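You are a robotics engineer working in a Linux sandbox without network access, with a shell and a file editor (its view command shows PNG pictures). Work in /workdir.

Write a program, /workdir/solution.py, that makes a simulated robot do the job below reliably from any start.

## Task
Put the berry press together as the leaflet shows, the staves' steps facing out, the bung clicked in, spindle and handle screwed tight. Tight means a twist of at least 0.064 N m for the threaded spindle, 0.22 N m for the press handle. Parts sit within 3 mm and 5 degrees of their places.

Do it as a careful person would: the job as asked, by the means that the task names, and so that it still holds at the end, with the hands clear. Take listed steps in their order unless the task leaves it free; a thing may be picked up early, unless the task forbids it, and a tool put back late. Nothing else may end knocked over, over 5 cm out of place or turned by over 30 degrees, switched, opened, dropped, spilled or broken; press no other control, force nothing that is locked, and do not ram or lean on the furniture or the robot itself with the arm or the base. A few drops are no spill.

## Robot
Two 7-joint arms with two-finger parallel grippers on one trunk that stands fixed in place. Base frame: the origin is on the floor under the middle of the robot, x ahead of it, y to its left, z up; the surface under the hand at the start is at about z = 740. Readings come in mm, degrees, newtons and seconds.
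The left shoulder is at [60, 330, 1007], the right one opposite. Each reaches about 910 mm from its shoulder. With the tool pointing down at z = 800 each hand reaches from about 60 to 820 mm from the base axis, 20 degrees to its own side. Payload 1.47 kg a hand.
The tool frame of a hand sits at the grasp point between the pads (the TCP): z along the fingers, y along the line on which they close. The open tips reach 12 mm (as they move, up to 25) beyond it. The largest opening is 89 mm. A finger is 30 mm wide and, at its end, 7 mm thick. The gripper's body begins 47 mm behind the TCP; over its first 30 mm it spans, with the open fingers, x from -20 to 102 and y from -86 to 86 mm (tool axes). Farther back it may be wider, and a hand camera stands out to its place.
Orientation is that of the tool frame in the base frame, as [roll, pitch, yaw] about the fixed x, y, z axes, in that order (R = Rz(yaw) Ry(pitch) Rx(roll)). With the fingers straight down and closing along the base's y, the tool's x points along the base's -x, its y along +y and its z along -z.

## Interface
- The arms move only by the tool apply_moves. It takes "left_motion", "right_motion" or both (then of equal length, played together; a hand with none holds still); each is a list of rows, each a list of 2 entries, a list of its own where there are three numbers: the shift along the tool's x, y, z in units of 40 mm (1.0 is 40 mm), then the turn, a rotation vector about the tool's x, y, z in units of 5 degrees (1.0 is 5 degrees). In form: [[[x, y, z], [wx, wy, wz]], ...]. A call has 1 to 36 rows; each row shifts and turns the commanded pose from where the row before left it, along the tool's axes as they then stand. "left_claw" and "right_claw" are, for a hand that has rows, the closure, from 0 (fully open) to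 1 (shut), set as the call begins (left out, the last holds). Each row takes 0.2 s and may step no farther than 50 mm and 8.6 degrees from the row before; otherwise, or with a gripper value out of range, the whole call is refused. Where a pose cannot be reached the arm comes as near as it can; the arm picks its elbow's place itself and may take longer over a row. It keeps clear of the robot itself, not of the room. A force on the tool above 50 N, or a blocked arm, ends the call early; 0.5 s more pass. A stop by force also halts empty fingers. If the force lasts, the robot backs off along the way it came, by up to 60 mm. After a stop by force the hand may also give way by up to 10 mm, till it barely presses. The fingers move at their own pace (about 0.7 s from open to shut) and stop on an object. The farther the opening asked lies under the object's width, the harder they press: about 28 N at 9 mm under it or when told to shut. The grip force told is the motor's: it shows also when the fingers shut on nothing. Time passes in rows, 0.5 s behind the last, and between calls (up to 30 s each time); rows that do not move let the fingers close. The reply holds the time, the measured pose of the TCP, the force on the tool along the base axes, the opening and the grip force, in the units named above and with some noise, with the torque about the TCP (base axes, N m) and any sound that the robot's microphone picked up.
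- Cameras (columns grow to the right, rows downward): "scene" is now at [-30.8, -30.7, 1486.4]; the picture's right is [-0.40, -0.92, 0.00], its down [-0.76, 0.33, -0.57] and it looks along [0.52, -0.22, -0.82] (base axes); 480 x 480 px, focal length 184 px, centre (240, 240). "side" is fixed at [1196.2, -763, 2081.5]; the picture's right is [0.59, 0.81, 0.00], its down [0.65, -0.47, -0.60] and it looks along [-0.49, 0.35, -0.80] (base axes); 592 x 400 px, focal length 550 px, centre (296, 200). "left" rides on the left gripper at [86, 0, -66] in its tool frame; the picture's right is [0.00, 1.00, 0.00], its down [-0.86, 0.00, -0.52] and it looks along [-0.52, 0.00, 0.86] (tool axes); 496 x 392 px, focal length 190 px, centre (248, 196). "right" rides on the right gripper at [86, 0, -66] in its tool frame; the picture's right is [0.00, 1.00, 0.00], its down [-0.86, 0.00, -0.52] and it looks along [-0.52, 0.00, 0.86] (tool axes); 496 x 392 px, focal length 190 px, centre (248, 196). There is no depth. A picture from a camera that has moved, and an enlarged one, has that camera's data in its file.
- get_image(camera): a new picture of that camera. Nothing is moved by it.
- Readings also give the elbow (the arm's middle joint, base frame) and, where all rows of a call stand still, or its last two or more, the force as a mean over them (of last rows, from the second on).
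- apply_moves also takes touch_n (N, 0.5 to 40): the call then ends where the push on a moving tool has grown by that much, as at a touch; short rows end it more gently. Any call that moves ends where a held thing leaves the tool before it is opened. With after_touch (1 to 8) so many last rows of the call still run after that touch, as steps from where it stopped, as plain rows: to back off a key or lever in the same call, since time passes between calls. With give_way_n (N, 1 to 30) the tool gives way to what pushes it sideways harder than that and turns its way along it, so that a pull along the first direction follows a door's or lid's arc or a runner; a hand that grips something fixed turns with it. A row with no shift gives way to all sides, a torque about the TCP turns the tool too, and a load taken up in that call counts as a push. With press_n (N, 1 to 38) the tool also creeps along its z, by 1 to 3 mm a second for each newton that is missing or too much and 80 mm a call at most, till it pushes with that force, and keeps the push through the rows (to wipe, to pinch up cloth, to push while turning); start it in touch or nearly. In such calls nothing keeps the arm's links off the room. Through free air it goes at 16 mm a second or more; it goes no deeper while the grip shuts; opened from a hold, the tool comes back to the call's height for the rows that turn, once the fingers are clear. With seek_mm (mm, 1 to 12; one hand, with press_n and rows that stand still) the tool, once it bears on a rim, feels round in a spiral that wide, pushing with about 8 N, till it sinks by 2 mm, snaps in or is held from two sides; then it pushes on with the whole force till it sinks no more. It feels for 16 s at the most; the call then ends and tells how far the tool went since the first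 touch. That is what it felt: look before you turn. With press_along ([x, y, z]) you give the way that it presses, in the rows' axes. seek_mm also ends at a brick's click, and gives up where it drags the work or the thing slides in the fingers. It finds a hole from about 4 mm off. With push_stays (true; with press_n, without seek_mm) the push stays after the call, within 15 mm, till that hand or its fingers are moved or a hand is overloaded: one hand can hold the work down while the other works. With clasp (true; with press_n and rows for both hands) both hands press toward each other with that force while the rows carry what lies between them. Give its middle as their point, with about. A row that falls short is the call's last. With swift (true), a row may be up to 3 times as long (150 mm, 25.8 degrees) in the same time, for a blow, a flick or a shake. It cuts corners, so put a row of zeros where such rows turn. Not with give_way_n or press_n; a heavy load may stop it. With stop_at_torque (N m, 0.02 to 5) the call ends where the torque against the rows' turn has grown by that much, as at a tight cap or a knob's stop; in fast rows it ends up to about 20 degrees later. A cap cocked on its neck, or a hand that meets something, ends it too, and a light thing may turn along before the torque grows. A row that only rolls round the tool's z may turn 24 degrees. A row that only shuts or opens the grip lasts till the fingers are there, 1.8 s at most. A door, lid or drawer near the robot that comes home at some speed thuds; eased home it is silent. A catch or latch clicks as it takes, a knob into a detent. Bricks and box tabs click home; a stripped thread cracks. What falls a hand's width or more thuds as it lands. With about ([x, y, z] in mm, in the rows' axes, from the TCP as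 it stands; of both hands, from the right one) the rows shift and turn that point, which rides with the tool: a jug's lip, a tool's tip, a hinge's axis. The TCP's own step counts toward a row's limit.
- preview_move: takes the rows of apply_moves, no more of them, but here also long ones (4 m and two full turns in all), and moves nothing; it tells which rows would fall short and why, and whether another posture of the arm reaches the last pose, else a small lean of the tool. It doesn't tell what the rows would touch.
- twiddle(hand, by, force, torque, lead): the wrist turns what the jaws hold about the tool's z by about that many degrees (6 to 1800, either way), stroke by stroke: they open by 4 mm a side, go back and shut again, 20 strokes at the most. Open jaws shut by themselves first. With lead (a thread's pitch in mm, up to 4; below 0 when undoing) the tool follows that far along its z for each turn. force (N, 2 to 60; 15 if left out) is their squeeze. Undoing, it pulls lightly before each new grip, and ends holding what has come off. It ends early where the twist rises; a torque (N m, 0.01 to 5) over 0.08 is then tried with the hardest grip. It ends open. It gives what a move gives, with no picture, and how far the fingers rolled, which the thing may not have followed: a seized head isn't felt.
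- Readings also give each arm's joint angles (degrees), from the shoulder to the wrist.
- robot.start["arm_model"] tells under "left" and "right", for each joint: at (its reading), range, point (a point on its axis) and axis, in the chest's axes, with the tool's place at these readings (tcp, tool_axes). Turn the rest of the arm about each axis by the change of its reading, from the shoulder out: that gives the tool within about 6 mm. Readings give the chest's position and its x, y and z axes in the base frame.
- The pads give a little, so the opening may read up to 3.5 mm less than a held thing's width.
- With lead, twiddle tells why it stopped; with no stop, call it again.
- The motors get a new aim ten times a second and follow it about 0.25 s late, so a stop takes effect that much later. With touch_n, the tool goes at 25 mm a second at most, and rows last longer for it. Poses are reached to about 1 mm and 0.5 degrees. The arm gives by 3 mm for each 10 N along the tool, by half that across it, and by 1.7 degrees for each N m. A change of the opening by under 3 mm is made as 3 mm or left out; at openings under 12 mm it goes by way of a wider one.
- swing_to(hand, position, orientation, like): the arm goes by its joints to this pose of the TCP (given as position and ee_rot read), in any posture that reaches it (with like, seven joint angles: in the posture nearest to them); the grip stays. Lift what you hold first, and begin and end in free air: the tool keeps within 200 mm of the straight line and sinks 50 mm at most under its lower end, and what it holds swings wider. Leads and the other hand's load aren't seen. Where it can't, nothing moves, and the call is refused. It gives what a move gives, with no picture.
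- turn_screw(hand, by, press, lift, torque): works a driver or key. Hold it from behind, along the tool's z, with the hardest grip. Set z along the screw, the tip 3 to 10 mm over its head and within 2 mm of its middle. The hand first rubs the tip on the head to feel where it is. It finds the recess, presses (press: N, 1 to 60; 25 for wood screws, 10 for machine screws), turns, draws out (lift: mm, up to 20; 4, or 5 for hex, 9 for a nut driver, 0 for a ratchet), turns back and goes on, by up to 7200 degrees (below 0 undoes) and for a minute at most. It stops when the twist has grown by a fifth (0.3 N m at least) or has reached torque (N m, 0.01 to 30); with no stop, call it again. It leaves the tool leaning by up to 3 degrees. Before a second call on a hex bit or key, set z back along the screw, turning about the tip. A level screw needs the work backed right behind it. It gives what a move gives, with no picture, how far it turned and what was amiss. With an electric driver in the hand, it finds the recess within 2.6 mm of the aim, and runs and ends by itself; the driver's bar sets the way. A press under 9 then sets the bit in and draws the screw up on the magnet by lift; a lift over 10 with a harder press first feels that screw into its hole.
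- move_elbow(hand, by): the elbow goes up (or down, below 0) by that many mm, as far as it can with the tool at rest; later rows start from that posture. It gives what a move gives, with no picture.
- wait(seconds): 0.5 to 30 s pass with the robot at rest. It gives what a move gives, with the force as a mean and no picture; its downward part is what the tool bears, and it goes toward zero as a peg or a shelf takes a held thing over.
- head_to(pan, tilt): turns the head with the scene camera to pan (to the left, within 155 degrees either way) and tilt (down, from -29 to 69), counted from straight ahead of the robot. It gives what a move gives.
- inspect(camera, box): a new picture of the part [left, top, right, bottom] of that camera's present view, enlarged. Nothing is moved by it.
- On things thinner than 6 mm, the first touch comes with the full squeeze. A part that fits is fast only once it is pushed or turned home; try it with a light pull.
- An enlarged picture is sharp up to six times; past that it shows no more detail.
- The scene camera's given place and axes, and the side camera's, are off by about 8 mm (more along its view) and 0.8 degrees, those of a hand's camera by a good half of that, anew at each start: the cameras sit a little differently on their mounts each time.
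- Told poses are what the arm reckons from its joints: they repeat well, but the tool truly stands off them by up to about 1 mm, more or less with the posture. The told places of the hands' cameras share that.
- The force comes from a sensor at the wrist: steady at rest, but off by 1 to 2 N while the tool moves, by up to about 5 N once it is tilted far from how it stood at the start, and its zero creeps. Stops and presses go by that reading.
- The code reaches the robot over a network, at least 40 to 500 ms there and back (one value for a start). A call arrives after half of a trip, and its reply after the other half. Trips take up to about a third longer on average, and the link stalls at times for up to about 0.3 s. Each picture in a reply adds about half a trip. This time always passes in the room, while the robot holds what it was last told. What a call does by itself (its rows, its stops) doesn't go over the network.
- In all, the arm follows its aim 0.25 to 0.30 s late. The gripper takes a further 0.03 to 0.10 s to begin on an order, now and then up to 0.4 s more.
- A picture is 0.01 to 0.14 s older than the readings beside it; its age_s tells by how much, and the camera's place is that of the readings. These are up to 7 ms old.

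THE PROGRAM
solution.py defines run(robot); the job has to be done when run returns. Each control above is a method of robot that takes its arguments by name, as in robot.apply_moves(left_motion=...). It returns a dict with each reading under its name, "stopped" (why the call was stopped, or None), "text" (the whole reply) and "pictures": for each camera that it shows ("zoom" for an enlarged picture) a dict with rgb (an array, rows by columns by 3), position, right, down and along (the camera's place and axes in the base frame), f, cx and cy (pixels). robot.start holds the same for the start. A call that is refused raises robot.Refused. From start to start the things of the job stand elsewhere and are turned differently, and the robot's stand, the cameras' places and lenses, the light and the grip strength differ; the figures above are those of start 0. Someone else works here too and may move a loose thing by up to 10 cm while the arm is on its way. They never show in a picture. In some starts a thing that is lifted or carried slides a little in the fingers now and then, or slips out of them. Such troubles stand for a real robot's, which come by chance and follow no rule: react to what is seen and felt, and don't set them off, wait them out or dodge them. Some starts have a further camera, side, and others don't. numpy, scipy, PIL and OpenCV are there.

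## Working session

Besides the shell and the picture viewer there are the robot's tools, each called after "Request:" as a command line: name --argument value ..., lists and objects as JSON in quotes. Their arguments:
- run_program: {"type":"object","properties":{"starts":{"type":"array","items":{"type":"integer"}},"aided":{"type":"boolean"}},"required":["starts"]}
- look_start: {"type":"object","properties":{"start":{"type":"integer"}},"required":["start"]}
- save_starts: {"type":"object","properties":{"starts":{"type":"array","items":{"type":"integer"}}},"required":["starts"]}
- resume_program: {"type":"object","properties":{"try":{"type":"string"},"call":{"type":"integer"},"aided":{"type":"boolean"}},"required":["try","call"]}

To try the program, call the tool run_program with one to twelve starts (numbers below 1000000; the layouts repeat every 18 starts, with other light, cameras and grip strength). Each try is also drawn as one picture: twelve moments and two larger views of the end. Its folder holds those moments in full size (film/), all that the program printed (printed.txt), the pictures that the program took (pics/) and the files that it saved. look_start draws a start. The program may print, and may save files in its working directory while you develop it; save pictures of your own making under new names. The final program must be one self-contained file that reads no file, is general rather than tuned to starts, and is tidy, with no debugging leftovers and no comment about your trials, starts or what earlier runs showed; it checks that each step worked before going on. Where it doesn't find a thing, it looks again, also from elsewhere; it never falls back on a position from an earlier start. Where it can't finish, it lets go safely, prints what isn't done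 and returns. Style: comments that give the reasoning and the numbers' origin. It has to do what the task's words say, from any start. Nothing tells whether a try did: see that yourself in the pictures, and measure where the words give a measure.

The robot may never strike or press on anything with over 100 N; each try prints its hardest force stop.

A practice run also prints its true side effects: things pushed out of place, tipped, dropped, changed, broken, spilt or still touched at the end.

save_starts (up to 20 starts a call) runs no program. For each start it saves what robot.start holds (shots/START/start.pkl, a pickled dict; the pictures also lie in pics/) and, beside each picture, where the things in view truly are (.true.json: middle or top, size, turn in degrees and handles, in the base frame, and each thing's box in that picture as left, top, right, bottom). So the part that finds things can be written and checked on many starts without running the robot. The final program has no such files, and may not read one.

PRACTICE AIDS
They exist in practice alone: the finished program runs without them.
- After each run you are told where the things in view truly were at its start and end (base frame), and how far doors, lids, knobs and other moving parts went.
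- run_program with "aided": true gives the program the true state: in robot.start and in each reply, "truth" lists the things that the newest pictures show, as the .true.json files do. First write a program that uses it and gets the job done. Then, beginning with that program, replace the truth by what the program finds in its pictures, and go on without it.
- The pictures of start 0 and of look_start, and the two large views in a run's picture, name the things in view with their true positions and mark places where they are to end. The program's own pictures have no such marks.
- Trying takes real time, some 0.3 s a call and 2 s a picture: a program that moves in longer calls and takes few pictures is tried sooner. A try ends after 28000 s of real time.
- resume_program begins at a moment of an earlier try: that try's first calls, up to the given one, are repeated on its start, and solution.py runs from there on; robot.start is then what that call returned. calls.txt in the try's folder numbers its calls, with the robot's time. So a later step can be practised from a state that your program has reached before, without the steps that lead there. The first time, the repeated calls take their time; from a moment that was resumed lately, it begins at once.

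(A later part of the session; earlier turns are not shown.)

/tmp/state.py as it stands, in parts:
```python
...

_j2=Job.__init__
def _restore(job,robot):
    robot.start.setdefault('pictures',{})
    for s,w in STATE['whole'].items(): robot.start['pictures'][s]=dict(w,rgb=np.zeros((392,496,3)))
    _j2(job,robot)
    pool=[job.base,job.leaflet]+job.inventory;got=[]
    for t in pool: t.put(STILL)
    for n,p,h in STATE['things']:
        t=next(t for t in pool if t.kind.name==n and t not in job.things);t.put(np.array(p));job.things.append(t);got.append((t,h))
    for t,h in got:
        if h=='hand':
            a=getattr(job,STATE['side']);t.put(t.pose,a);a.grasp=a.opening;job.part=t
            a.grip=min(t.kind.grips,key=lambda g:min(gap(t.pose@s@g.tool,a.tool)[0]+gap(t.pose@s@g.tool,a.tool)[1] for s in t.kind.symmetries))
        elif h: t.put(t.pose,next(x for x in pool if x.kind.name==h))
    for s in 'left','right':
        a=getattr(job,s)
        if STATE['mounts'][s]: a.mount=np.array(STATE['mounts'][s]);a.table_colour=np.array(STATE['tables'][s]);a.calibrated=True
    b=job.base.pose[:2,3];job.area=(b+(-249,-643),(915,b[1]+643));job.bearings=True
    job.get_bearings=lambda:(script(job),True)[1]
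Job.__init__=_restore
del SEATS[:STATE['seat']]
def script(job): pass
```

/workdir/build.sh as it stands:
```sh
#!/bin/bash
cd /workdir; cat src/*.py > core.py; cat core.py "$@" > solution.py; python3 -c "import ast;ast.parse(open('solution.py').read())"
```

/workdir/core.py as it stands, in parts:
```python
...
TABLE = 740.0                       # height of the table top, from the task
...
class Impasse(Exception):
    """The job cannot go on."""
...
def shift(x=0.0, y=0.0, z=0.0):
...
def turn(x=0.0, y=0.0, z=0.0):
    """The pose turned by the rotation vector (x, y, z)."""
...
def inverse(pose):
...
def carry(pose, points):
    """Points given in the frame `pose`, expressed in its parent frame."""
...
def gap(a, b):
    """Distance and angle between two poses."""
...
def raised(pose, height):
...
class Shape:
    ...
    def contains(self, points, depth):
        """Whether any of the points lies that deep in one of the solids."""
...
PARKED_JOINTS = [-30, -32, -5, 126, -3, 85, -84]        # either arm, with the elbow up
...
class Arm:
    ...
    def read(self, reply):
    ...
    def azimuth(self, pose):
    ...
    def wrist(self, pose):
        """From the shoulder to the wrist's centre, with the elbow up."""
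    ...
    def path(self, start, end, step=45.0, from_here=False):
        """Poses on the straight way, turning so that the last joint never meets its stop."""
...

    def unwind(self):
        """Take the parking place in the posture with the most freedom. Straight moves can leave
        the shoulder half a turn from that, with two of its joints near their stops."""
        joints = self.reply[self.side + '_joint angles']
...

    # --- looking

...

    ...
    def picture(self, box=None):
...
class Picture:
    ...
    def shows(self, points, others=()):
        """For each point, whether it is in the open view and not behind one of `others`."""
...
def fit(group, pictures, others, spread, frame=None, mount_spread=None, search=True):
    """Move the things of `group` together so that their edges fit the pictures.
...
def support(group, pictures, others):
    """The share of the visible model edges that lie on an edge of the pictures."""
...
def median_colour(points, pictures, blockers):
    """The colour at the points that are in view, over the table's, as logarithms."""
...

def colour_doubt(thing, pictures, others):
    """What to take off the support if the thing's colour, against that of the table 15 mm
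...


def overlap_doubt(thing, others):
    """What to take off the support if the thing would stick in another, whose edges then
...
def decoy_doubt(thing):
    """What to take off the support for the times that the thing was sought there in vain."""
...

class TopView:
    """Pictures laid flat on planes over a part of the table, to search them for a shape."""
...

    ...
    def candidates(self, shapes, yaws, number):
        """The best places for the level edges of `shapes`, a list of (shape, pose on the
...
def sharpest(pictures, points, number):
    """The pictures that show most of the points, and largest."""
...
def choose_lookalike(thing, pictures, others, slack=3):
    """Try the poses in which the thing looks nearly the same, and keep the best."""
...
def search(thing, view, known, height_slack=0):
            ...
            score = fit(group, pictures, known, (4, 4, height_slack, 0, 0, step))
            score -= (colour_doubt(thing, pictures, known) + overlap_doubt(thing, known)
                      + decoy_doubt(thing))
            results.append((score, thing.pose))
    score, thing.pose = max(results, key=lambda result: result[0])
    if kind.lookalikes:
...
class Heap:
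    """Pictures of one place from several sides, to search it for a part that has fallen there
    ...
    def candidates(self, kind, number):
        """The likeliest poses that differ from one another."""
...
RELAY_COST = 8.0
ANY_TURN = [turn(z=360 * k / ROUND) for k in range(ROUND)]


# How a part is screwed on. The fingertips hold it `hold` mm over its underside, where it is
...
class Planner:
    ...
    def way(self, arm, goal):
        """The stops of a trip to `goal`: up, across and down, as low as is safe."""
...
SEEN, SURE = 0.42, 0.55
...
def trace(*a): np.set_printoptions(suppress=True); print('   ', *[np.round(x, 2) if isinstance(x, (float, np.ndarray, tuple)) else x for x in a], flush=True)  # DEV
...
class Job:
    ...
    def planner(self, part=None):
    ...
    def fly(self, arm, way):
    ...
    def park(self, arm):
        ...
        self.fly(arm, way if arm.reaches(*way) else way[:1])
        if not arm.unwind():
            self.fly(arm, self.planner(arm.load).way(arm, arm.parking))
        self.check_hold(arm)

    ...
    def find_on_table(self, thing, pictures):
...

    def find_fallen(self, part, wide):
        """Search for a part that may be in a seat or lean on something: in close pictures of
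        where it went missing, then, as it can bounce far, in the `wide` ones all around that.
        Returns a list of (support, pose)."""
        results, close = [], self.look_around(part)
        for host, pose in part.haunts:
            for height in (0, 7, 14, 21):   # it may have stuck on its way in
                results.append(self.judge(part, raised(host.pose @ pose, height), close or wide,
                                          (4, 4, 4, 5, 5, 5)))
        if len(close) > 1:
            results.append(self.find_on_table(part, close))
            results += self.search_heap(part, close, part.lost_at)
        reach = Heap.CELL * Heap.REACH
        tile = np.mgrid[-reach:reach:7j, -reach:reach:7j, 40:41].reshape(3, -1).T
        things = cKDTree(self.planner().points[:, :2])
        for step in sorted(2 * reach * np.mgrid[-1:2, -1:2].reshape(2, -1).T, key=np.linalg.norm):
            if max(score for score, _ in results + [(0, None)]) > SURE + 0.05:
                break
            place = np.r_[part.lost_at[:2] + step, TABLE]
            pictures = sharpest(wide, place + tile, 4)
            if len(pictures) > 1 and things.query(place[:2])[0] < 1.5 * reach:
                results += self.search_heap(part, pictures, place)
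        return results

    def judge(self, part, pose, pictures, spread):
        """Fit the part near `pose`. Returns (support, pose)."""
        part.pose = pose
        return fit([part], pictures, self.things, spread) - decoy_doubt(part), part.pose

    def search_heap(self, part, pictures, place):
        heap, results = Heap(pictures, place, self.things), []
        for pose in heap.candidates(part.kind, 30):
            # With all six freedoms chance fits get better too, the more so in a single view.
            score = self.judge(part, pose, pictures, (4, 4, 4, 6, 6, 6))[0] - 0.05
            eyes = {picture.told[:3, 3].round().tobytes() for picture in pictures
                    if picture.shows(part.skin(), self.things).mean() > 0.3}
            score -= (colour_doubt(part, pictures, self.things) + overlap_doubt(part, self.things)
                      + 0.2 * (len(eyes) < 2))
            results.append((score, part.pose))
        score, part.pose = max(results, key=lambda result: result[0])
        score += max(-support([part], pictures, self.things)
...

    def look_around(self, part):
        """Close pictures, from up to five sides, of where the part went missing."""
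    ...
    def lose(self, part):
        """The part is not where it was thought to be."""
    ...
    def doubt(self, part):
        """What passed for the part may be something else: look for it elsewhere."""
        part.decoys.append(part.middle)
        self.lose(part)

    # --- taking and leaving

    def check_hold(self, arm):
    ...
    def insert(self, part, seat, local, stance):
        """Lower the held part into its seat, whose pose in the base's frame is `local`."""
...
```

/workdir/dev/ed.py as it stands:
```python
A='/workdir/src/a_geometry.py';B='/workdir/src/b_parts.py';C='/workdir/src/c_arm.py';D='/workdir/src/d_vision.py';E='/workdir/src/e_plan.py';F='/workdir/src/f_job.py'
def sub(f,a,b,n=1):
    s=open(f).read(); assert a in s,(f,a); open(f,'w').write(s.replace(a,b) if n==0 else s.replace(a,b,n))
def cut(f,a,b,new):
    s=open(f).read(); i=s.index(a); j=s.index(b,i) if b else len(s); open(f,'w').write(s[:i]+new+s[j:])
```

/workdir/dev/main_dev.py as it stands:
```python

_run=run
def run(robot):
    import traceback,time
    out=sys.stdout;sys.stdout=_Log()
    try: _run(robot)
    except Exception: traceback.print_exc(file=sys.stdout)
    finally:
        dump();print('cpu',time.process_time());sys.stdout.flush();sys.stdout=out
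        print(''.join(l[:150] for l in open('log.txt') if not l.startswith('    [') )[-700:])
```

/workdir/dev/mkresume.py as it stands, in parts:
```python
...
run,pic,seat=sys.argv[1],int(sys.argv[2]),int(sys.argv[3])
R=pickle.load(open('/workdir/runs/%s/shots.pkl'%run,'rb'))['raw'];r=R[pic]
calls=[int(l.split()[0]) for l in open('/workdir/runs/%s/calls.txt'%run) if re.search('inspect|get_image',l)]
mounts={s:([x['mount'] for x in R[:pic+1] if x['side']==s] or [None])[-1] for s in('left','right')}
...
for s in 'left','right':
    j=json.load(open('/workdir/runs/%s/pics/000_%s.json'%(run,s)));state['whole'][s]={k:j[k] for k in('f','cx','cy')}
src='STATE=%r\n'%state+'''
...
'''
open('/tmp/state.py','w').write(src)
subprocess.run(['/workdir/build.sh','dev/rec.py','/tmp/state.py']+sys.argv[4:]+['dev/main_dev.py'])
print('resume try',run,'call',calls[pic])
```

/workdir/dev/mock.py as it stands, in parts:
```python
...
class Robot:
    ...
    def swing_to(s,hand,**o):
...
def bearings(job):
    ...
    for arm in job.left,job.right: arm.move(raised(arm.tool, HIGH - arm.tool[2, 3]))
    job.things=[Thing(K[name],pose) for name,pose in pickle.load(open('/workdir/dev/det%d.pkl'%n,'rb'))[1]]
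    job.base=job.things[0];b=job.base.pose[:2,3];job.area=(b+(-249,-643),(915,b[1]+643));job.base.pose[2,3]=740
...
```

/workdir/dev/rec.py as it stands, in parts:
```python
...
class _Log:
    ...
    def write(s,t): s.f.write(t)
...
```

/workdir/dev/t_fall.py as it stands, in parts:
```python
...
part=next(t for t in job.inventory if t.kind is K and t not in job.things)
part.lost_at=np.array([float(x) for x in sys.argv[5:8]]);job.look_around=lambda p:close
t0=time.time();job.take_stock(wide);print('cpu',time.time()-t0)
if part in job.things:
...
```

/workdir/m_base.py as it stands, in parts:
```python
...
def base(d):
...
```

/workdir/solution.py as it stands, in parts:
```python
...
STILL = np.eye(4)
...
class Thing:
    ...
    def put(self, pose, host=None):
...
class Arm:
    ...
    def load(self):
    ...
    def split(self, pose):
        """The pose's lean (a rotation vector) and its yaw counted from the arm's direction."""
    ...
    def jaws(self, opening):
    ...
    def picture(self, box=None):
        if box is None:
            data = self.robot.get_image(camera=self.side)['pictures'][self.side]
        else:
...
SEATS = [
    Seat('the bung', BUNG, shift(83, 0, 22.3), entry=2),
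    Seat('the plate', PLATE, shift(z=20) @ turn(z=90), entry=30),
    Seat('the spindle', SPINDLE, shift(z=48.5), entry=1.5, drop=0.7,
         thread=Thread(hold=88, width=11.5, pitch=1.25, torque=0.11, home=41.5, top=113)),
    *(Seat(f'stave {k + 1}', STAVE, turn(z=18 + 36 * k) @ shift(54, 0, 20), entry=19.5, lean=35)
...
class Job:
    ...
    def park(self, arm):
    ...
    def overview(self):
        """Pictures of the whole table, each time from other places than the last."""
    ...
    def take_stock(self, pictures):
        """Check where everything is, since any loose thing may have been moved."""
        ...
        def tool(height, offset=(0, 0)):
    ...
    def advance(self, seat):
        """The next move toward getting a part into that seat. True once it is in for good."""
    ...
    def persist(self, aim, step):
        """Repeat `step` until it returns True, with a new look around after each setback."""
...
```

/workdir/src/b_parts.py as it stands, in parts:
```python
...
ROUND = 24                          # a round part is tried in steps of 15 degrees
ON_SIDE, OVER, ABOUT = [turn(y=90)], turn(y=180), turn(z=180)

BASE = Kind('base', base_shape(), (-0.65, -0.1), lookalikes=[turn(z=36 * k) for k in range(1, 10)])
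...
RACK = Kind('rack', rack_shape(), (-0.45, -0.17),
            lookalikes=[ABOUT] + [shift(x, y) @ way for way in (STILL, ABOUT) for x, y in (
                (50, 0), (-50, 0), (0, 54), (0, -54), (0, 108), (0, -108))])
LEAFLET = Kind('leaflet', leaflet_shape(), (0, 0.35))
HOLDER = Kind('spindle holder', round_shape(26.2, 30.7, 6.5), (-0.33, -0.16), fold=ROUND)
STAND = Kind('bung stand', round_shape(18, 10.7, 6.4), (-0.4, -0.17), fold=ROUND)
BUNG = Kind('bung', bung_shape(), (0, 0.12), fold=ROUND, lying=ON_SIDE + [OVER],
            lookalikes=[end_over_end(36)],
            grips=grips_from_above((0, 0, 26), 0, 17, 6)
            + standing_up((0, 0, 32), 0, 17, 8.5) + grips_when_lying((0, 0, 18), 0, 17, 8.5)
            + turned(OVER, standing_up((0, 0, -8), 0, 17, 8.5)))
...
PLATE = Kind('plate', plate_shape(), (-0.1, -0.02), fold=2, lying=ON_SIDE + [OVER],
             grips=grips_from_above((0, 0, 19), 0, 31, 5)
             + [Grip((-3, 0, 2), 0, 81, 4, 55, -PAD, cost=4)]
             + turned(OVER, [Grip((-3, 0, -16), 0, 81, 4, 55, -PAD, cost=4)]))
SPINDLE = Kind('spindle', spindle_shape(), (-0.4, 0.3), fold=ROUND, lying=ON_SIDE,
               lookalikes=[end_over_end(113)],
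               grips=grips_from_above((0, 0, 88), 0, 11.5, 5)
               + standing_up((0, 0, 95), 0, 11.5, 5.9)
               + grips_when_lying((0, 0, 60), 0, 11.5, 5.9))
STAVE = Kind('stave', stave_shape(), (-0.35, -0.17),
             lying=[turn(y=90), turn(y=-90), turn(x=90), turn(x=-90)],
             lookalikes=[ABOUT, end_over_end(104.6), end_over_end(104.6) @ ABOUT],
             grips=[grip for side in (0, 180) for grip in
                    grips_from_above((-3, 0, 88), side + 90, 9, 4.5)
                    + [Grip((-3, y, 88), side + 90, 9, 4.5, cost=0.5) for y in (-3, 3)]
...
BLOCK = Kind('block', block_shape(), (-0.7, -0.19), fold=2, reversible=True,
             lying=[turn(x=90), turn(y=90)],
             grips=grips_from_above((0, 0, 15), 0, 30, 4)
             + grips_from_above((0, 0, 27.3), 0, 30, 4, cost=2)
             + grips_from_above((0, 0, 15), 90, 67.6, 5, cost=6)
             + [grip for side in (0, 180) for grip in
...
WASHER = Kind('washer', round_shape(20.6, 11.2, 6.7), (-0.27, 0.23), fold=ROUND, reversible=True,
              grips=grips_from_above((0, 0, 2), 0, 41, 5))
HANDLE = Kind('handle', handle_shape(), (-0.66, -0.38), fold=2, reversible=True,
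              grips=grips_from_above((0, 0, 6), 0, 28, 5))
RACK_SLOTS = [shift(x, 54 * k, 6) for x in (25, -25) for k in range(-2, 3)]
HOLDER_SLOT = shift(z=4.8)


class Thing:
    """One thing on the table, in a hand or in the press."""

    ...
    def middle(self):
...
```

```bash
cd /workdir/dev; cat > /tmp/e3.py <<'E'
import sys; sys.path.insert(0,'/workdir/dev')
from ed import *
cut(F,"    def find_fallen(","    def look_around",'''    def find_fallen(self, part, wide):
        """Search for a part that may be in a seat or lean on something: where it went missing,
        then, as it can bounce far, all around that. Returns a list of (support, pose)."""
        close = self.look_around(part)
        results = [self.find_on_table(part, close)] if len(close) > 1 else []
        # It may have dropped into a seat, or stuck on its way in.
        for (host, pose), height in product(part.haunts, (0, 7, 14, 21)):
            part.pose = raised(host.pose @ pose, height)
            results.append((self.judge(part, close + wide, (4, 4, 4, 5, 5, 5)) - 0.03, part.pose))
        reach = Heap.CELL * Heap.REACH
        tile = np.mgrid[-reach:reach:7j, -reach:reach:7j, 40:41].reshape(3, -1).T
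        things = cKDTree(self.planner().points[:, :2])
        for step in sorted(2 * reach * np.mgrid[-1:2, -1:2].reshape(2, -1).T, key=np.linalg.norm):
            place = np.r_[part.lost_at[:2] + step, TABLE]
            pictures = [picture for picture in close if picture.shows(place + tile).mean() > 0.4]
            pictures += sharpest(wide, place + tile, 2 if pictures else 4)
            if len(pictures) > 1 and things.query(place[:2])[0] < 1.5 * reach:
                results.append(self.search_heap(part, Heap(pictures, place, self.things),
                                                close + wide))
            if any(score > SURE + 0.05 for score, _ in results):
                break
        return results

    def judge(self, part, pictures, spread):
        """Fit the part to the pictures that show it best. Returns its support less all doubts."""
        pictures = sharpest(pictures, part.skin(), 5)
        score = fit([part], pictures, self.things, spread)
        # Chance fits are best where a single view is all there is.
        eyes = {picture.told[:3, 3].round().tobytes() for picture in pictures
                if picture.shows(part.skin(), self.things).mean() > 0.3}
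        return score - doubts(part, pictures, self.things) - 0.2 * (len(eyes) < 2)

    def search_heap(self, part, heap, pictures):
        results = []
        for part.pose in heap.candidates(part.kind, 30):
            # With all six freedoms, chance fits get better too.
            results.append((self.judge(part, pictures, (4, 4, 4, 6, 6, 6)) - 0.05, part.pose))
        score, part.pose = max(results, key=lambda result: result[0])
        pictures = sharpest(pictures, part.skin(), 5)
        score += max(-support([part], pictures, self.things)
                     + choose_lookalike(part, pictures, self.things, 2), 0)
        clearance = heap.clearance(part)
        trace('fallen', heap.middle, score, part.middle, part.pose[:3, 2], clearance)  # DEV
        return score, raised(part.pose, -clearance * (abs(clearance) < 3))

''')
sub(D,"""            score -= (colour_doubt(thing, pictures, known) + overlap_doubt(thing, known)
                      + decoy_doubt(thing))
            results.append((score, thing.pose))
""","""            results.append((score - doubts(thing, pictures, known), thing.pose))
""")
cut(D,"def colour_doubt","class TopView",'''def colour_misfit(thing, pictures, others):
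    """How far the thing's colour, against that of the table 15 mm around it, is from its
    kind's. Glare changes colours a lot, so the unit is wide."""
    skin = thing.skin()
    outline = skin[ConvexHull(skin[:, :2]).vertices]
    around = np.vstack([outline + s * (np.roll(outline, 1, 0) - outline) for s in (0, 0.3, 0.6)])
    outward = around[:, :2] - thing.middle[:2]
    around[:, :2] += 15 * outward / np.linalg.norm(outward, axis=1, keepdims=True)
    around[:, 2] = TABLE
    blockers = [thing] + thing.riders + list(others)
    colour = (median_colour(skin[::len(skin) // 600 + 1], pictures, blockers)
              - median_colour(around, pictures, blockers))
    expected = thing.kind.colour
    return np.linalg.norm(((colour.mean(), colour[2] - colour[0]) - expected)
                          / (0.1 + 0.35 * abs(expected)))


def doubts(thing, pictures, others):
    """What to take off the thing's support for all that speaks against its being there."""
    skin = thing.skin()
    # Off the table, in the shade of other things, colours tell less.
    colour = min(0.04 * colour_misfit(thing, pictures, others) ** 2,
                 0.3 if skin[:, 2].min() < TABLE + 15 else 0.1)
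    # If it would stick in another thing, that one's edges pass for its own. 3 mm are allowed
    # for the errors of both; the leaflet's are larger.
    overlap = 0.3 * any(other.kind.shape.contains(carry(inverse(other.pose), skin), 3)
                        for other in others if other.kind is not LEAFLET)
    in_vain = 0.15 * sum(np.linalg.norm(thing.middle - decoy) < 10 for decoy in thing.decoys)
    return colour + overlap + in_vain


''')
sub(F,'''        part.decoys.append(part.middle)
        self.lose(part)
''','''        part.decoys.append(part.middle)
        self.lose(part)
        if len(part.decoys) > 4:
            raise Impasse(f'the {part.kind.name} is nowhere to be found within reach')
''')
cut(C,"    def unwind(","    # --- looking",'''    def swing(self, pose, joints):
        """Go there by the joints, to the posture nearest to `joints`. False if that is refused."""
        orientation = Rotation.from_matrix(pose[:3, :3]).as_euler('xyz', degrees=True)
        try:
            self.read(self.robot.swing_to(hand=self.side, position=pose[:3, 3].tolist(),
                                          orientation=orientation.tolist(), like=list(joints)))
        except self.robot.Refused as why:
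            trace('swing refused', self.reply[self.side + '_joint angles'], why)  # DEV
            return False
        trace('swung', self.reply[self.side + '_joint angles'], self.reply['stopped'])  # DEV
        return True

    def unwind(self):
        """Take the parking place in the posture with the most freedom. Straight moves can leave
        the shoulder half a turn from that, with two of its joints near their stops."""
        joints = self.reply[self.side + '_joint angles']
        if (gap(self.tool, self.parking)[0] < 60
                and abs(np.subtract(joints, PARKED_JOINTS)).max() < 25
                or self.swing(self.parking, PARKED_JOINTS)):
            return
        # They can also fold the wrist over, which is undone by way of a nearly straight wrist.
        centre = shift(*self.shoulder + self.wrist(self.parking)) @ turn(z=self.azimuth(self.parking))
        if self.swing(centre @ turn(y=-70) @ inverse(centre) @ self.parking,
                      PARKED_JOINTS - 70 * np.eye(7)[5]):
            self.swing(self.parking, PARKED_JOINTS)

''')
sub(F,"""        if not arm.unwind():
            self.fly(""","""        arm.unwind()
        if gap(arm.tool, arm.parking)[0] > 60:
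            self.fly(""")
E
python3 /tmp/e3.py; cd ..; ./build.sh; cd dev; sed -i 's/^t0=time.time();job.take_stock/if len(sys.argv)>8: part.haunts=[(job.base,SEATS[int(sys.argv[8])].pose)]\nt0=time.time();job.take_stock/; s/;print(.leg.,K.grips.index(leg.grip),leg.cost,leg.part_pose,time.time()-t0)/;print("leg",leg and (K.grips.index(leg.grip),leg.cost))/' t_fall.py; (python3 t_fall.py 032_start235 158 stave 5 423.68 -205.39 913.73 11; python3 t_fall.py 032_start239 54 spindle 5 503.99 -382.21 928.42 2; python3 t_fall.py 032_start228 38 bung 5 355.74 -151.82 892 0 ) | grep -v lookalike | cut -c1-200 > /tmp/o1 & (python3 t_fall.py 032_start234 20 bung 5 371.73 -250.96 892 0;python3 t_fall.py 032_start230 67 plate 5 415.94 -300.75 892 1; python3 t_fall.py 032_start235 236 block 5 455.16 -249.53 920 14) | grep -v lookalike | cut -c1-200 > /tmp/o2; wait; cat /tmp/o1 /tmp/o2
```

```text
    fallen [ 423.68 -205.39  740.  ] 0.49 [ 424.76 -191.66  833.37] [0.04 0.25 0.97] -1.13
    fallen [ 231.68 -205.39  740.  ] 0.54 [ 191.99 -152.69  748.81] [-0.04 -1.   -0.06] -5.89
    fallen [ 423.68 -397.39  740.  ] 0.41 [ 505.99 -305.41  834.32] [ 0.05  0.08 -1.  ] -53.02
    fallen [423.68 -13.39 740.  ] 0.51 [435.04  -2.93 779.68] [-0.15 -0.97 -0.21] -2.1
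    fallen [ 615.68 -205.39  740.  ] 0.36 [ 651.6  -256.42  790.73] [ 0.3   0.06 -0.95] -2.55
    fallen [ 231.68 -397.39  740.  ] 0.49 [ 194.   -382.2   751.55] [-0.04 -1.   -0.06] -2.98
    fallen [231.68 -13.39 740.  ] 0.37 [251.63 -84.1  791.2 ] [-0.58  0.05 -0.81] 1.53
    fallen [ 615.68 -397.39  740.  ] 0.28 [ 642.49 -301.39  752.59] [ 0.08 -0.95 -0.29] -5.44
    fallen [615.68 -13.39 740.  ] 0.34 [632.6   81.08 778.03] [ 0.84  0.49 -0.24] -5.26
    find stave [0.48, 0.25, -0.03, -0.06, -0.04, 0.24, 0.49, 0.54, 0.41, 0.51, 0.36, 0.49, 0.37, 0.28, 0.34] [ 191.99 -152.69  748.81] [-0.04 -1.   -0.06] [-0.6   0.08 -0.8 ]
cpu 265.6513102054596
stances []
leg None
    fallen [ 503.99 -382.21  740.  ] 0.7 [ 504.1  -382.26  815.13] [-0. -0.  1.] 0.12
    find spindle [0.31, 0.27, 0.28, -0.06, 0.19, 0.17, 0.7] [ 504.1  -382.26  815.01] [-0. -0.  1.] [1.   0.01 0.  ]
cpu 27.71366024017334
stances [('right', 0, np.float64(0.0)), ('right', 1, np.float64(3.0)), ('right', 2, np.float64(3.0)), ('right', 3, np.float64(6.0)), ('right', 4, np.float64(6.0)), ('right', 5, np.float64(2.0)), ('rig
leg (0, np.float64(0.35539856094706407))
    fallen [ 355.74 -151.82  740.  ] 0.77 [ 378.87 -209.87  754.51] [-0.02  0.89 -0.46] -12.8
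    find bung [0.6, 0.5, 0.36, 0.36, 0.3, 0.32, 0.77] [ 378.87 -209.87  754.51] [-0.02  0.89 -0.46] [ 0.16 -0.45 -0.88]
cpu 13.327150106430054
stances [('right', 10, np.float64(25.8)), ('right', 14, np.float64(25.7)), ('right', 16, np.float64(15.9)), ('left', 10, np.float64(17.9))]
leg (16, np.float64(24.510387288165195))
    fallen [ 371.73 -250.96  740.  ] 0.71 [ 375.11 -226.51  768.54] [ 0.41  0.91 -0.06] -1.11
    find bung [0.35, 0.34, 0.42, 0.3, 0.35, 0.27, 0.71] [ 375.11 -226.51  769.65] [ 0.41  0.91 -0.06] [-0.02 -0.06 -1.  ]
cpu 16.222758293151855
stances []
leg None
    fallen [ 415.94 -300.75  740.  ] 0.56 [ 399.68 -304.36  775.41] [-0.33 -0.48  0.81] -4.4
    fallen [ 415.94 -492.75  740.  ] 0.3 [ 513.25 -407.97  766.95] [-0.16 -0.3  -0.94] -4.04
    fallen [ 415.94 -108.75  740.  ] 0.31 [ 401.97 -174.    822.14] [-0.83  0.37  0.42] -3.4
    fallen [ 607.94 -300.75  740.  ] 0.3 [ 658.2  -200.35  783.47] [ 0.93 -0.04  0.36] -0.23
    fallen [ 223.94 -492.75  740.  ] 0.28 [ 245.43 -409.9   776.35] [-0.83 -0.    0.56] -6.74
    fallen [ 223.94 -108.75  740.  ] 0.41 [249.13 -68.39 779.54] [-0.83  0.    0.56] -3.65
    fallen [ 607.94 -492.75  740.  ] 0.31 [ 530.09 -412.89  753.87] [-0.09 -0.3  -0.95] -9.6
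    fallen [ 607.94 -108.75  740.  ] 0.24 [625.31 -81.25 773.8 ] [-0.95  0.09 -0.28] -4.67
    find plate [0.31, 0.35, -0.27, -0.03, -0.03, -0.04, 0.56, 0.3, 0.31, 0.3, 0.28, 0.41, 0.31, 0.24] [ 399.68 -304.36  775.41] [-0.33 -0.48  0.81] [ 0.94 -0.25  0.23]
cpu 231.44801306724548
stances [('right', 0, np.float64(7.0)), ('right', 1, np.float64(15.4)), ('right', 2, np.float64(8.8)), ('right', 4, np.float64(11.8))]
leg (0, np.float64(0.35971994288784315))
    fallen [ 455.16 -249.53  740.  ] 0.35 [ 431.61 -273.58  879.11] [0.7  0.47 0.54] -2.88
    fallen [ 263.16 -249.53  740.  ] 0.6 [ 195.76 -304.03  758.59] [0.58 0.15 0.8 ] -7.67
    fallen [ 455.16 -441.53  740.  ] 0.09 [ 425.64 -343.39  800.66] [-0.83 -0.52  0.19] -41.21
    fallen [455.16 -57.53 740.  ] 0.41 [434.39 -30.79 799.89] [ 0.14 -0.61  0.78] -4.2
    fallen [ 647.16 -249.53  740.  ] 0.52 [ 666.74 -241.57  771.26] [ 0.89 -0.35  0.3 ] -7.01
    fallen [ 263.16 -441.53  740.  ] 0.71 [ 208.75 -406.64  780.54] [-0.81  0.    0.58] 1.51
    find block [0.32, 0.11, 0.42, 0.37, 0.04, 0.01, 0.35, 0.6, 0.09, 0.41, 0.52, 0.71] [ 208.75 -406.64  779.03] [-0.81  0.    0.58] [ 0.57 -0.18  0.8 ]
cpu 83.99134278297424
stances [('right', 27, np.float64(2.5)), ('right', 28, np.float64(6.2)), ('right', 30, np.float64(12.4)), ('right', 32, np.float64(9.4)), ('right', 33, np.float64(12.2)), ('right', 34, np.float64(13.3
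leg (27, np.float64(27.866846618770982))
```

```bash
cd /workdir/dev; cat > /tmp/e4.py <<'E'
import sys; sys.path.insert(0,'/workdir/dev')
from ed import *
cut(D,"def doubts(","class TopView",'''def overhang(thing, others):
    """How far the thing's middle lies outside of all that it rests or leans on."""
    skin = thing.skin()
    touching = (skin[:, 2] < skin[:, 2].min() + 2) & (skin[:, 2] < TABLE + 8)
    for other in others:            # within 6 mm, as both places have their errors
        if np.linalg.norm(other.middle - thing.middle) < other.kind.radius + thing.kind.radius:
            touching |= cKDTree(other.skin()).query(skin, distance_upper_bound=6)[0] < 6
    return -min(((skin[touching] - thing.middle) @ way[:3, 0]).max(initial=-50) for way in ANY_TURN)


def doubts(thing, pictures, others, sockets=()):
    """What to take off the thing's support for all that speaks against its being there.
    `sockets` are those of the others that it may stick in."""
    skin = thing.skin()
    # Off the table, in the shade of other things, colours tell less.
    colour = min(0.04 * colour_misfit(thing, pictures, others) ** 2,
                 0.3 if skin[:, 2].min() < TABLE + 15 else 0.1)
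    # If it would stick in another thing, that one's edges pass for its own. 3 mm are allowed
    # for the errors of both; the leaflet's are larger.
    overlap = any(other.kind.shape.contains(carry(inverse(other.pose), skin), 3)
                  for other in others if other.kind is not LEAFLET and other not in sockets)
    in_vain = sum(np.linalg.norm(thing.middle - decoy) < 10 for decoy in thing.decoys)
    return colour + 0.3 * overlap + 0.15 * in_vain


''')
sub(E,"ANY_TURN = [turn(z=360 * k / ROUND) for k in range(ROUND)]\n\n","")
sub(B,"ON_SIDE, OVER, ABOUT =","ANY_TURN = [turn(z=360 * k / ROUND) for k in range(ROUND)]\nON_SIDE, OVER, ABOUT =")
sub(F,"""        return score - doubts(part, pictures, self.things) - 0.2 * (len(eyes) < 2)
""","""        # The table's edge, with all that shows beyond it, makes for chance fits as well.
        border = min(*part.middle[:2] - self.area[0], *self.area[1] - part.middle[:2])
        score -= 0.2 * (len(eyes) < 2) + np.interp(border, (0, 50), (0.3, 0))
        sockets = [thing for thing in self.things if part.kind in SOCKETS.get(thing.kind, ())
                   and abs(part.pose[2, 2]) > 0.9]
        return (score - 0.2 * (overhang(part, self.things) > 2)
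                - doubts(part, pictures, self.things, sockets))
""")
sub(B,"""HOLDER_SLOT = shift(z=4.8)
""","""HOLDER_SLOT = shift(z=4.8)
# The models leave out the holes, so these seem to run into one another when they fit together.
SOCKETS = {BASE: (BUNG, PLATE, SPINDLE, STAVE), RACK: (STAVE,), HOLDER: (SPINDLE,), STAND: (BUNG,),
           PLATE: (SPINDLE,), SPINDLE: (BLOCK, WASHER, HANDLE)}
""")
E
python3 /tmp/e4.py; cd ..; ./build.sh; cd dev; (python3 t_fall.py 032_start235 158 stave 5 423.68 -205.39 913.73 11; python3 t_fall.py 032_start239 54 spindle 5 503.99 -382.21 928.42 2; python3 t_fall.py 032_start228 38 bung 5 355.74 -151.82 892 0 ) | grep -v lookalike | cut -c1-200 > /tmp/o1 & (python3 t_fall.py 032_start234 20 bung 5 371.73 -250.96 892 0;python3 t_fall.py 032_start230 67 plate 5 415.94 -300.75 892 1; python3 t_fall.py 032_start235 236 block 5 455.16 -249.53 920 14) | grep -v lookalike | cut -c1-200 > /tmp/o2; wait; cat /tmp/o1 /tmp/o2
```

```text
    fallen [ 423.68 -205.39  740.  ] 0.7 [ 424.47 -193.14  827.92] [0.03 0.25 0.97] -6.09
    find stave [0.48, 0.25, 0.27, 0.24, 0.26, 0.24, 0.7] [ 424.47 -193.14  827.92] [0.03 0.25 0.97] [-0.57  0.8  -0.19]
cpu 100.44345235824585
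stances [('right', 0, np.float64(3.5)), ('right', 1, np.float64(4.7)), ('right', 2, np.float64(6.3)), ('right', 3, np.float64(7.0)), ('right', 4, np.float64(9.1)), ('right', 5, np.float64(4.0)), ('rig
leg (0, np.float64(1.6298144409771476))
    fallen [ 503.99 -382.21  740.  ] 0.7 [ 504.1  -382.26  815.13] [-0. -0.  1.] 0.12
    find spindle [0.31, 0.27, 0.28, 0.24, -0.01, -0.03, 0.7] [ 504.1  -382.26  815.01] [-0. -0.  1.] [1.   0.01 0.  ]
cpu 28.481685161590576
stances [('right', 0, np.float64(0.0)), ('right', 1, np.float64(3.0)), ('right', 2, np.float64(3.0)), ('right', 3, np.float64(6.0)), ('right', 4, np.float64(6.0)), ('right', 5, np.float64(2.0)), ('rig
leg (0, np.float64(0.35539856094706407))
    fallen [ 355.74 -151.82  740.  ] 0.77 [ 378.87 -209.87  754.51] [-0.02  0.89 -0.46] -12.8
    find bung [0.6, 0.5, 0.36, 0.16, 0.1, 0.12, 0.77] [ 378.87 -209.87  754.51] [-0.02  0.89 -0.46] [ 0.16 -0.45 -0.88]
cpu 15.497581005096436
stances [('right', 10, np.float64(25.8)), ('right', 14, np.float64(25.7)), ('right', 16, np.float64(15.9)), ('left', 10, np.float64(17.9))]
leg (16, np.float64(24.510387288165195))
    fallen [ 371.73 -250.96  740.  ] 0.71 [ 375.11 -226.51  768.54] [ 0.41  0.91 -0.06] -1.11
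    find bung [0.35, 0.34, 0.42, 0.1, 0.15, 0.07, 0.71] [ 375.11 -226.51  769.65] [ 0.41  0.91 -0.06] [-0.02 -0.06 -1.  ]
cpu 14.750473260879517
stances []
leg None
    fallen [ 415.94 -300.75  740.  ] 0.56 [ 399.68 -304.36  775.41] [-0.33 -0.48  0.81] -4.4
    fallen [ 415.94 -492.75  740.  ] 0.3 [ 513.25 -407.97  766.95] [-0.16 -0.3  -0.94] -4.04
    fallen [ 415.94 -108.75  740.  ] 0.31 [ 401.97 -174.    822.14] [-0.83  0.37  0.42] -3.4
    fallen [ 607.94 -300.75  740.  ] 0.3 [ 658.2  -200.35  783.47] [ 0.93 -0.04  0.36] -0.23
    fallen [ 223.94 -492.75  740.  ] 0.02 [ 247.87 -407.16  780.29] [-0.83 -0.01  0.55] -2.78
    fallen [ 223.94 -108.75  740.  ] 0.17 [252.13 -86.32 784.29] [-0.83 -0.01  0.56] 1.11
    fallen [ 607.94 -492.75  740.  ] 0.29 [ 523.07 -421.    760.17] [-0.01 -0.16 -0.99] -8.35
    fallen [ 607.94 -108.75  740.  ] 0.23 [ 624.05 -131.4   775.6 ] [-0.94 -0.05 -0.33] -5.89
    find plate [0.31, 0.35, 0.03, 0.27, 0.27, 0.26, 0.56, 0.3, 0.31, 0.3, 0.02, 0.17, 0.29, 0.23] [ 399.68 -304.36  775.41] [-0.33 -0.48  0.81] [ 0.94 -0.25  0.23]
cpu 216.38716769218445
stances [('right', 0, np.float64(7.0)), ('right', 1, np.float64(15.4)), ('right', 2, np.float64(8.8)), ('right', 4, np.float64(11.8))]
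leg (0, np.float64(0.35971994288784315))
    fallen [ 455.16 -249.53  740.  ] 0.35 [ 431.61 -273.58  879.11] [0.7  0.47 0.54] -2.88
    find block [0.32, 0.11, 0.72, 0.67, 0.34, 0.31, 0.35] [ 455.33 -249.97  810.22] [0. 0. 1.] [-1.  -0.1  0. ]
cpu 37.54397702217102
stances [('right', 5, np.float64(6.7)), ('right', 6, np.float64(7.2)), ('right', 7, np.float64(7.5)), ('left', 6, np.float64(9.3)), ('left', 7, np.float64(10.7))]
leg (5, np.float64(2.9564326772305303))
```

```bash
cd /workdir/dev; cat > mkmulti.py <<'E'
"""mkmulti.py run:pic:seat:x,y,z ... : solution.py that goes on from these pictures' calls (chosen by the time), the seat's part being lost at x,y,z"""
import sys,pickle,re,subprocess,json,numpy as np
ST={}
for a in sys.argv[1:]:
    run,pic,seat,xyz=a.split(':')[:4];pic=int(pic)
    R=pickle.load(open('/workdir/runs/%s/shots.pkl'%run,'rb'))['raw'];r=R[pic]
    lines=[l.split() for l in open('/workdir/runs/%s/calls.txt'%run)]
    call=[l for l in lines if l[-1] in('inspect','get_image')][pic]
    if len(a.split(':'))>4: call=lines[int(a.split(':')[4])-1]
    L=lambda a:None if a is None else np.array(a).tolist()
    last=lambda s,k:L(([x[k] for x in R[:pic+1] if x['side']==s] or [None])[-1])
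    ST[float(call[1])]=dict(things=[(n,L(p),h) for n,p,h in r['things']],mounts={s:last(s,'mount') for s in('left','right')},tables={s:last(s,'table') for s in('left','right')},side=r['side'],seat=int(seat),
      lost=[float(x) for x in xyz.split(',')] if xyz else None,whole={s:{k:json.load(open('/workdir/runs/%s/pics/000_%s.json'%(run,s)))[k] for k in('f','cx','cy')} for s in('left','right')})
    print('resume try',run,'call',call[0],call[1])
src='STATES=%r\n'%ST+'''
_j2=Job.__init__
def _restore(job,robot):
    STATE=STATES[min(STATES,key=lambda t:abs(t-robot.start['time']))]
    robot.start.setdefault('pictures',{})
    for s,w in STATE['whole'].items(): robot.start['pictures'][s]=dict(w,rgb=np.zeros((392,496,3)))
    _j2(job,robot)
    pool=[job.base,job.leaflet]+job.inventory;got=[]
    for t in pool: t.put(STILL)
    for n,p,h in STATE['things']:
        t=next(t for t in pool if t.kind.name==n and t not in job.things);t.put(np.array(p));job.things.append(t);got.append((t,h))
    for t,h in got:
        if h and h!='hand': t.put(t.pose,next(x for x in pool if x.kind.name==h))
    for s in 'left','right':
        a=getattr(job,s)
        if STATE['mounts'][s]: a.mount=np.array(STATE['mounts'][s]);a.table_colour=np.array(STATE['tables'][s]);a.calibrated=True
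    b=job.base.pose[:2,3];job.area=(b+(-249,-643),(915,b[1]+643));job.bearings=True
    seat=SEATS[STATE['seat']];SEATS[:]=[seat];job.inventory=[t for t in job.inventory if t in job.things or t.kind is seat.kind]
    def go():
        if STATE['lost']:
            part=next(t for t in job.inventory if t not in job.things);part.lost_at=np.array(STATE['lost']);job.part=part
            part.haunts=[(job.base,raised(seat.pose,-seat.drop))]
            job.take_stock(job.overview())
        else:
            job.left.jaws(0);trace(job.left.reply['left_joint angles'],job.left.tool[:3,3]);job.park(job.left);trace(job.left.reply['left_joint angles']);SEATS[:]=[]
            raise Impasse('test over')
        return True
    job.get_bearings=go
Job.__init__=_restore
_run0=run
def run(robot):
    job=Job(robot)
    try:
        job.persist('finding',job.get_bearings);job.persist('fitting',lambda:job.advance(SEATS[0]));print('DONE')
    except Impasse as why: print('Giving up',why)
'''
open('/tmp/state.py','w').write(src)
subprocess.run(['/workdir/build.sh','dev/rec.py','/tmp/state.py','dev/main_dev.py'])
E
grep -n "" ../runs/032_start239/calls.txt | sed -n 78,90p | cut -d: -f2- | tr '\n' ';'; echo; python3 mkmulti.py 032_start228:39:0:356,-152,892 032_start234:21:0:372,-251,892 032_start229:19:0:568,-29,885 032_start230:68:1:416,-301,892 032_start239:24:0::84
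```

```text
78 127.6 s preview_move;79 127.6 s preview_move;80 131.9 s apply_moves;81 132.0 s preview_move;82 132.8 s apply_moves;83 133.0 s preview_move;84 133.1 s preview_move;85 134.3 s apply_moves;86 134.4 s preview_move;87 135.2 s apply_moves;88 135.4 s preview_move;89 135.4 s preview_move;90 136.6 s apply_moves;
resume try 032_start228 call 135 226.7
resume try 032_start234 call 91 152.2
resume try 032_start229 call 64 121.8
resume try 032_start230 call 259 501.4
resume try 032_start239 call 84 133.1
```

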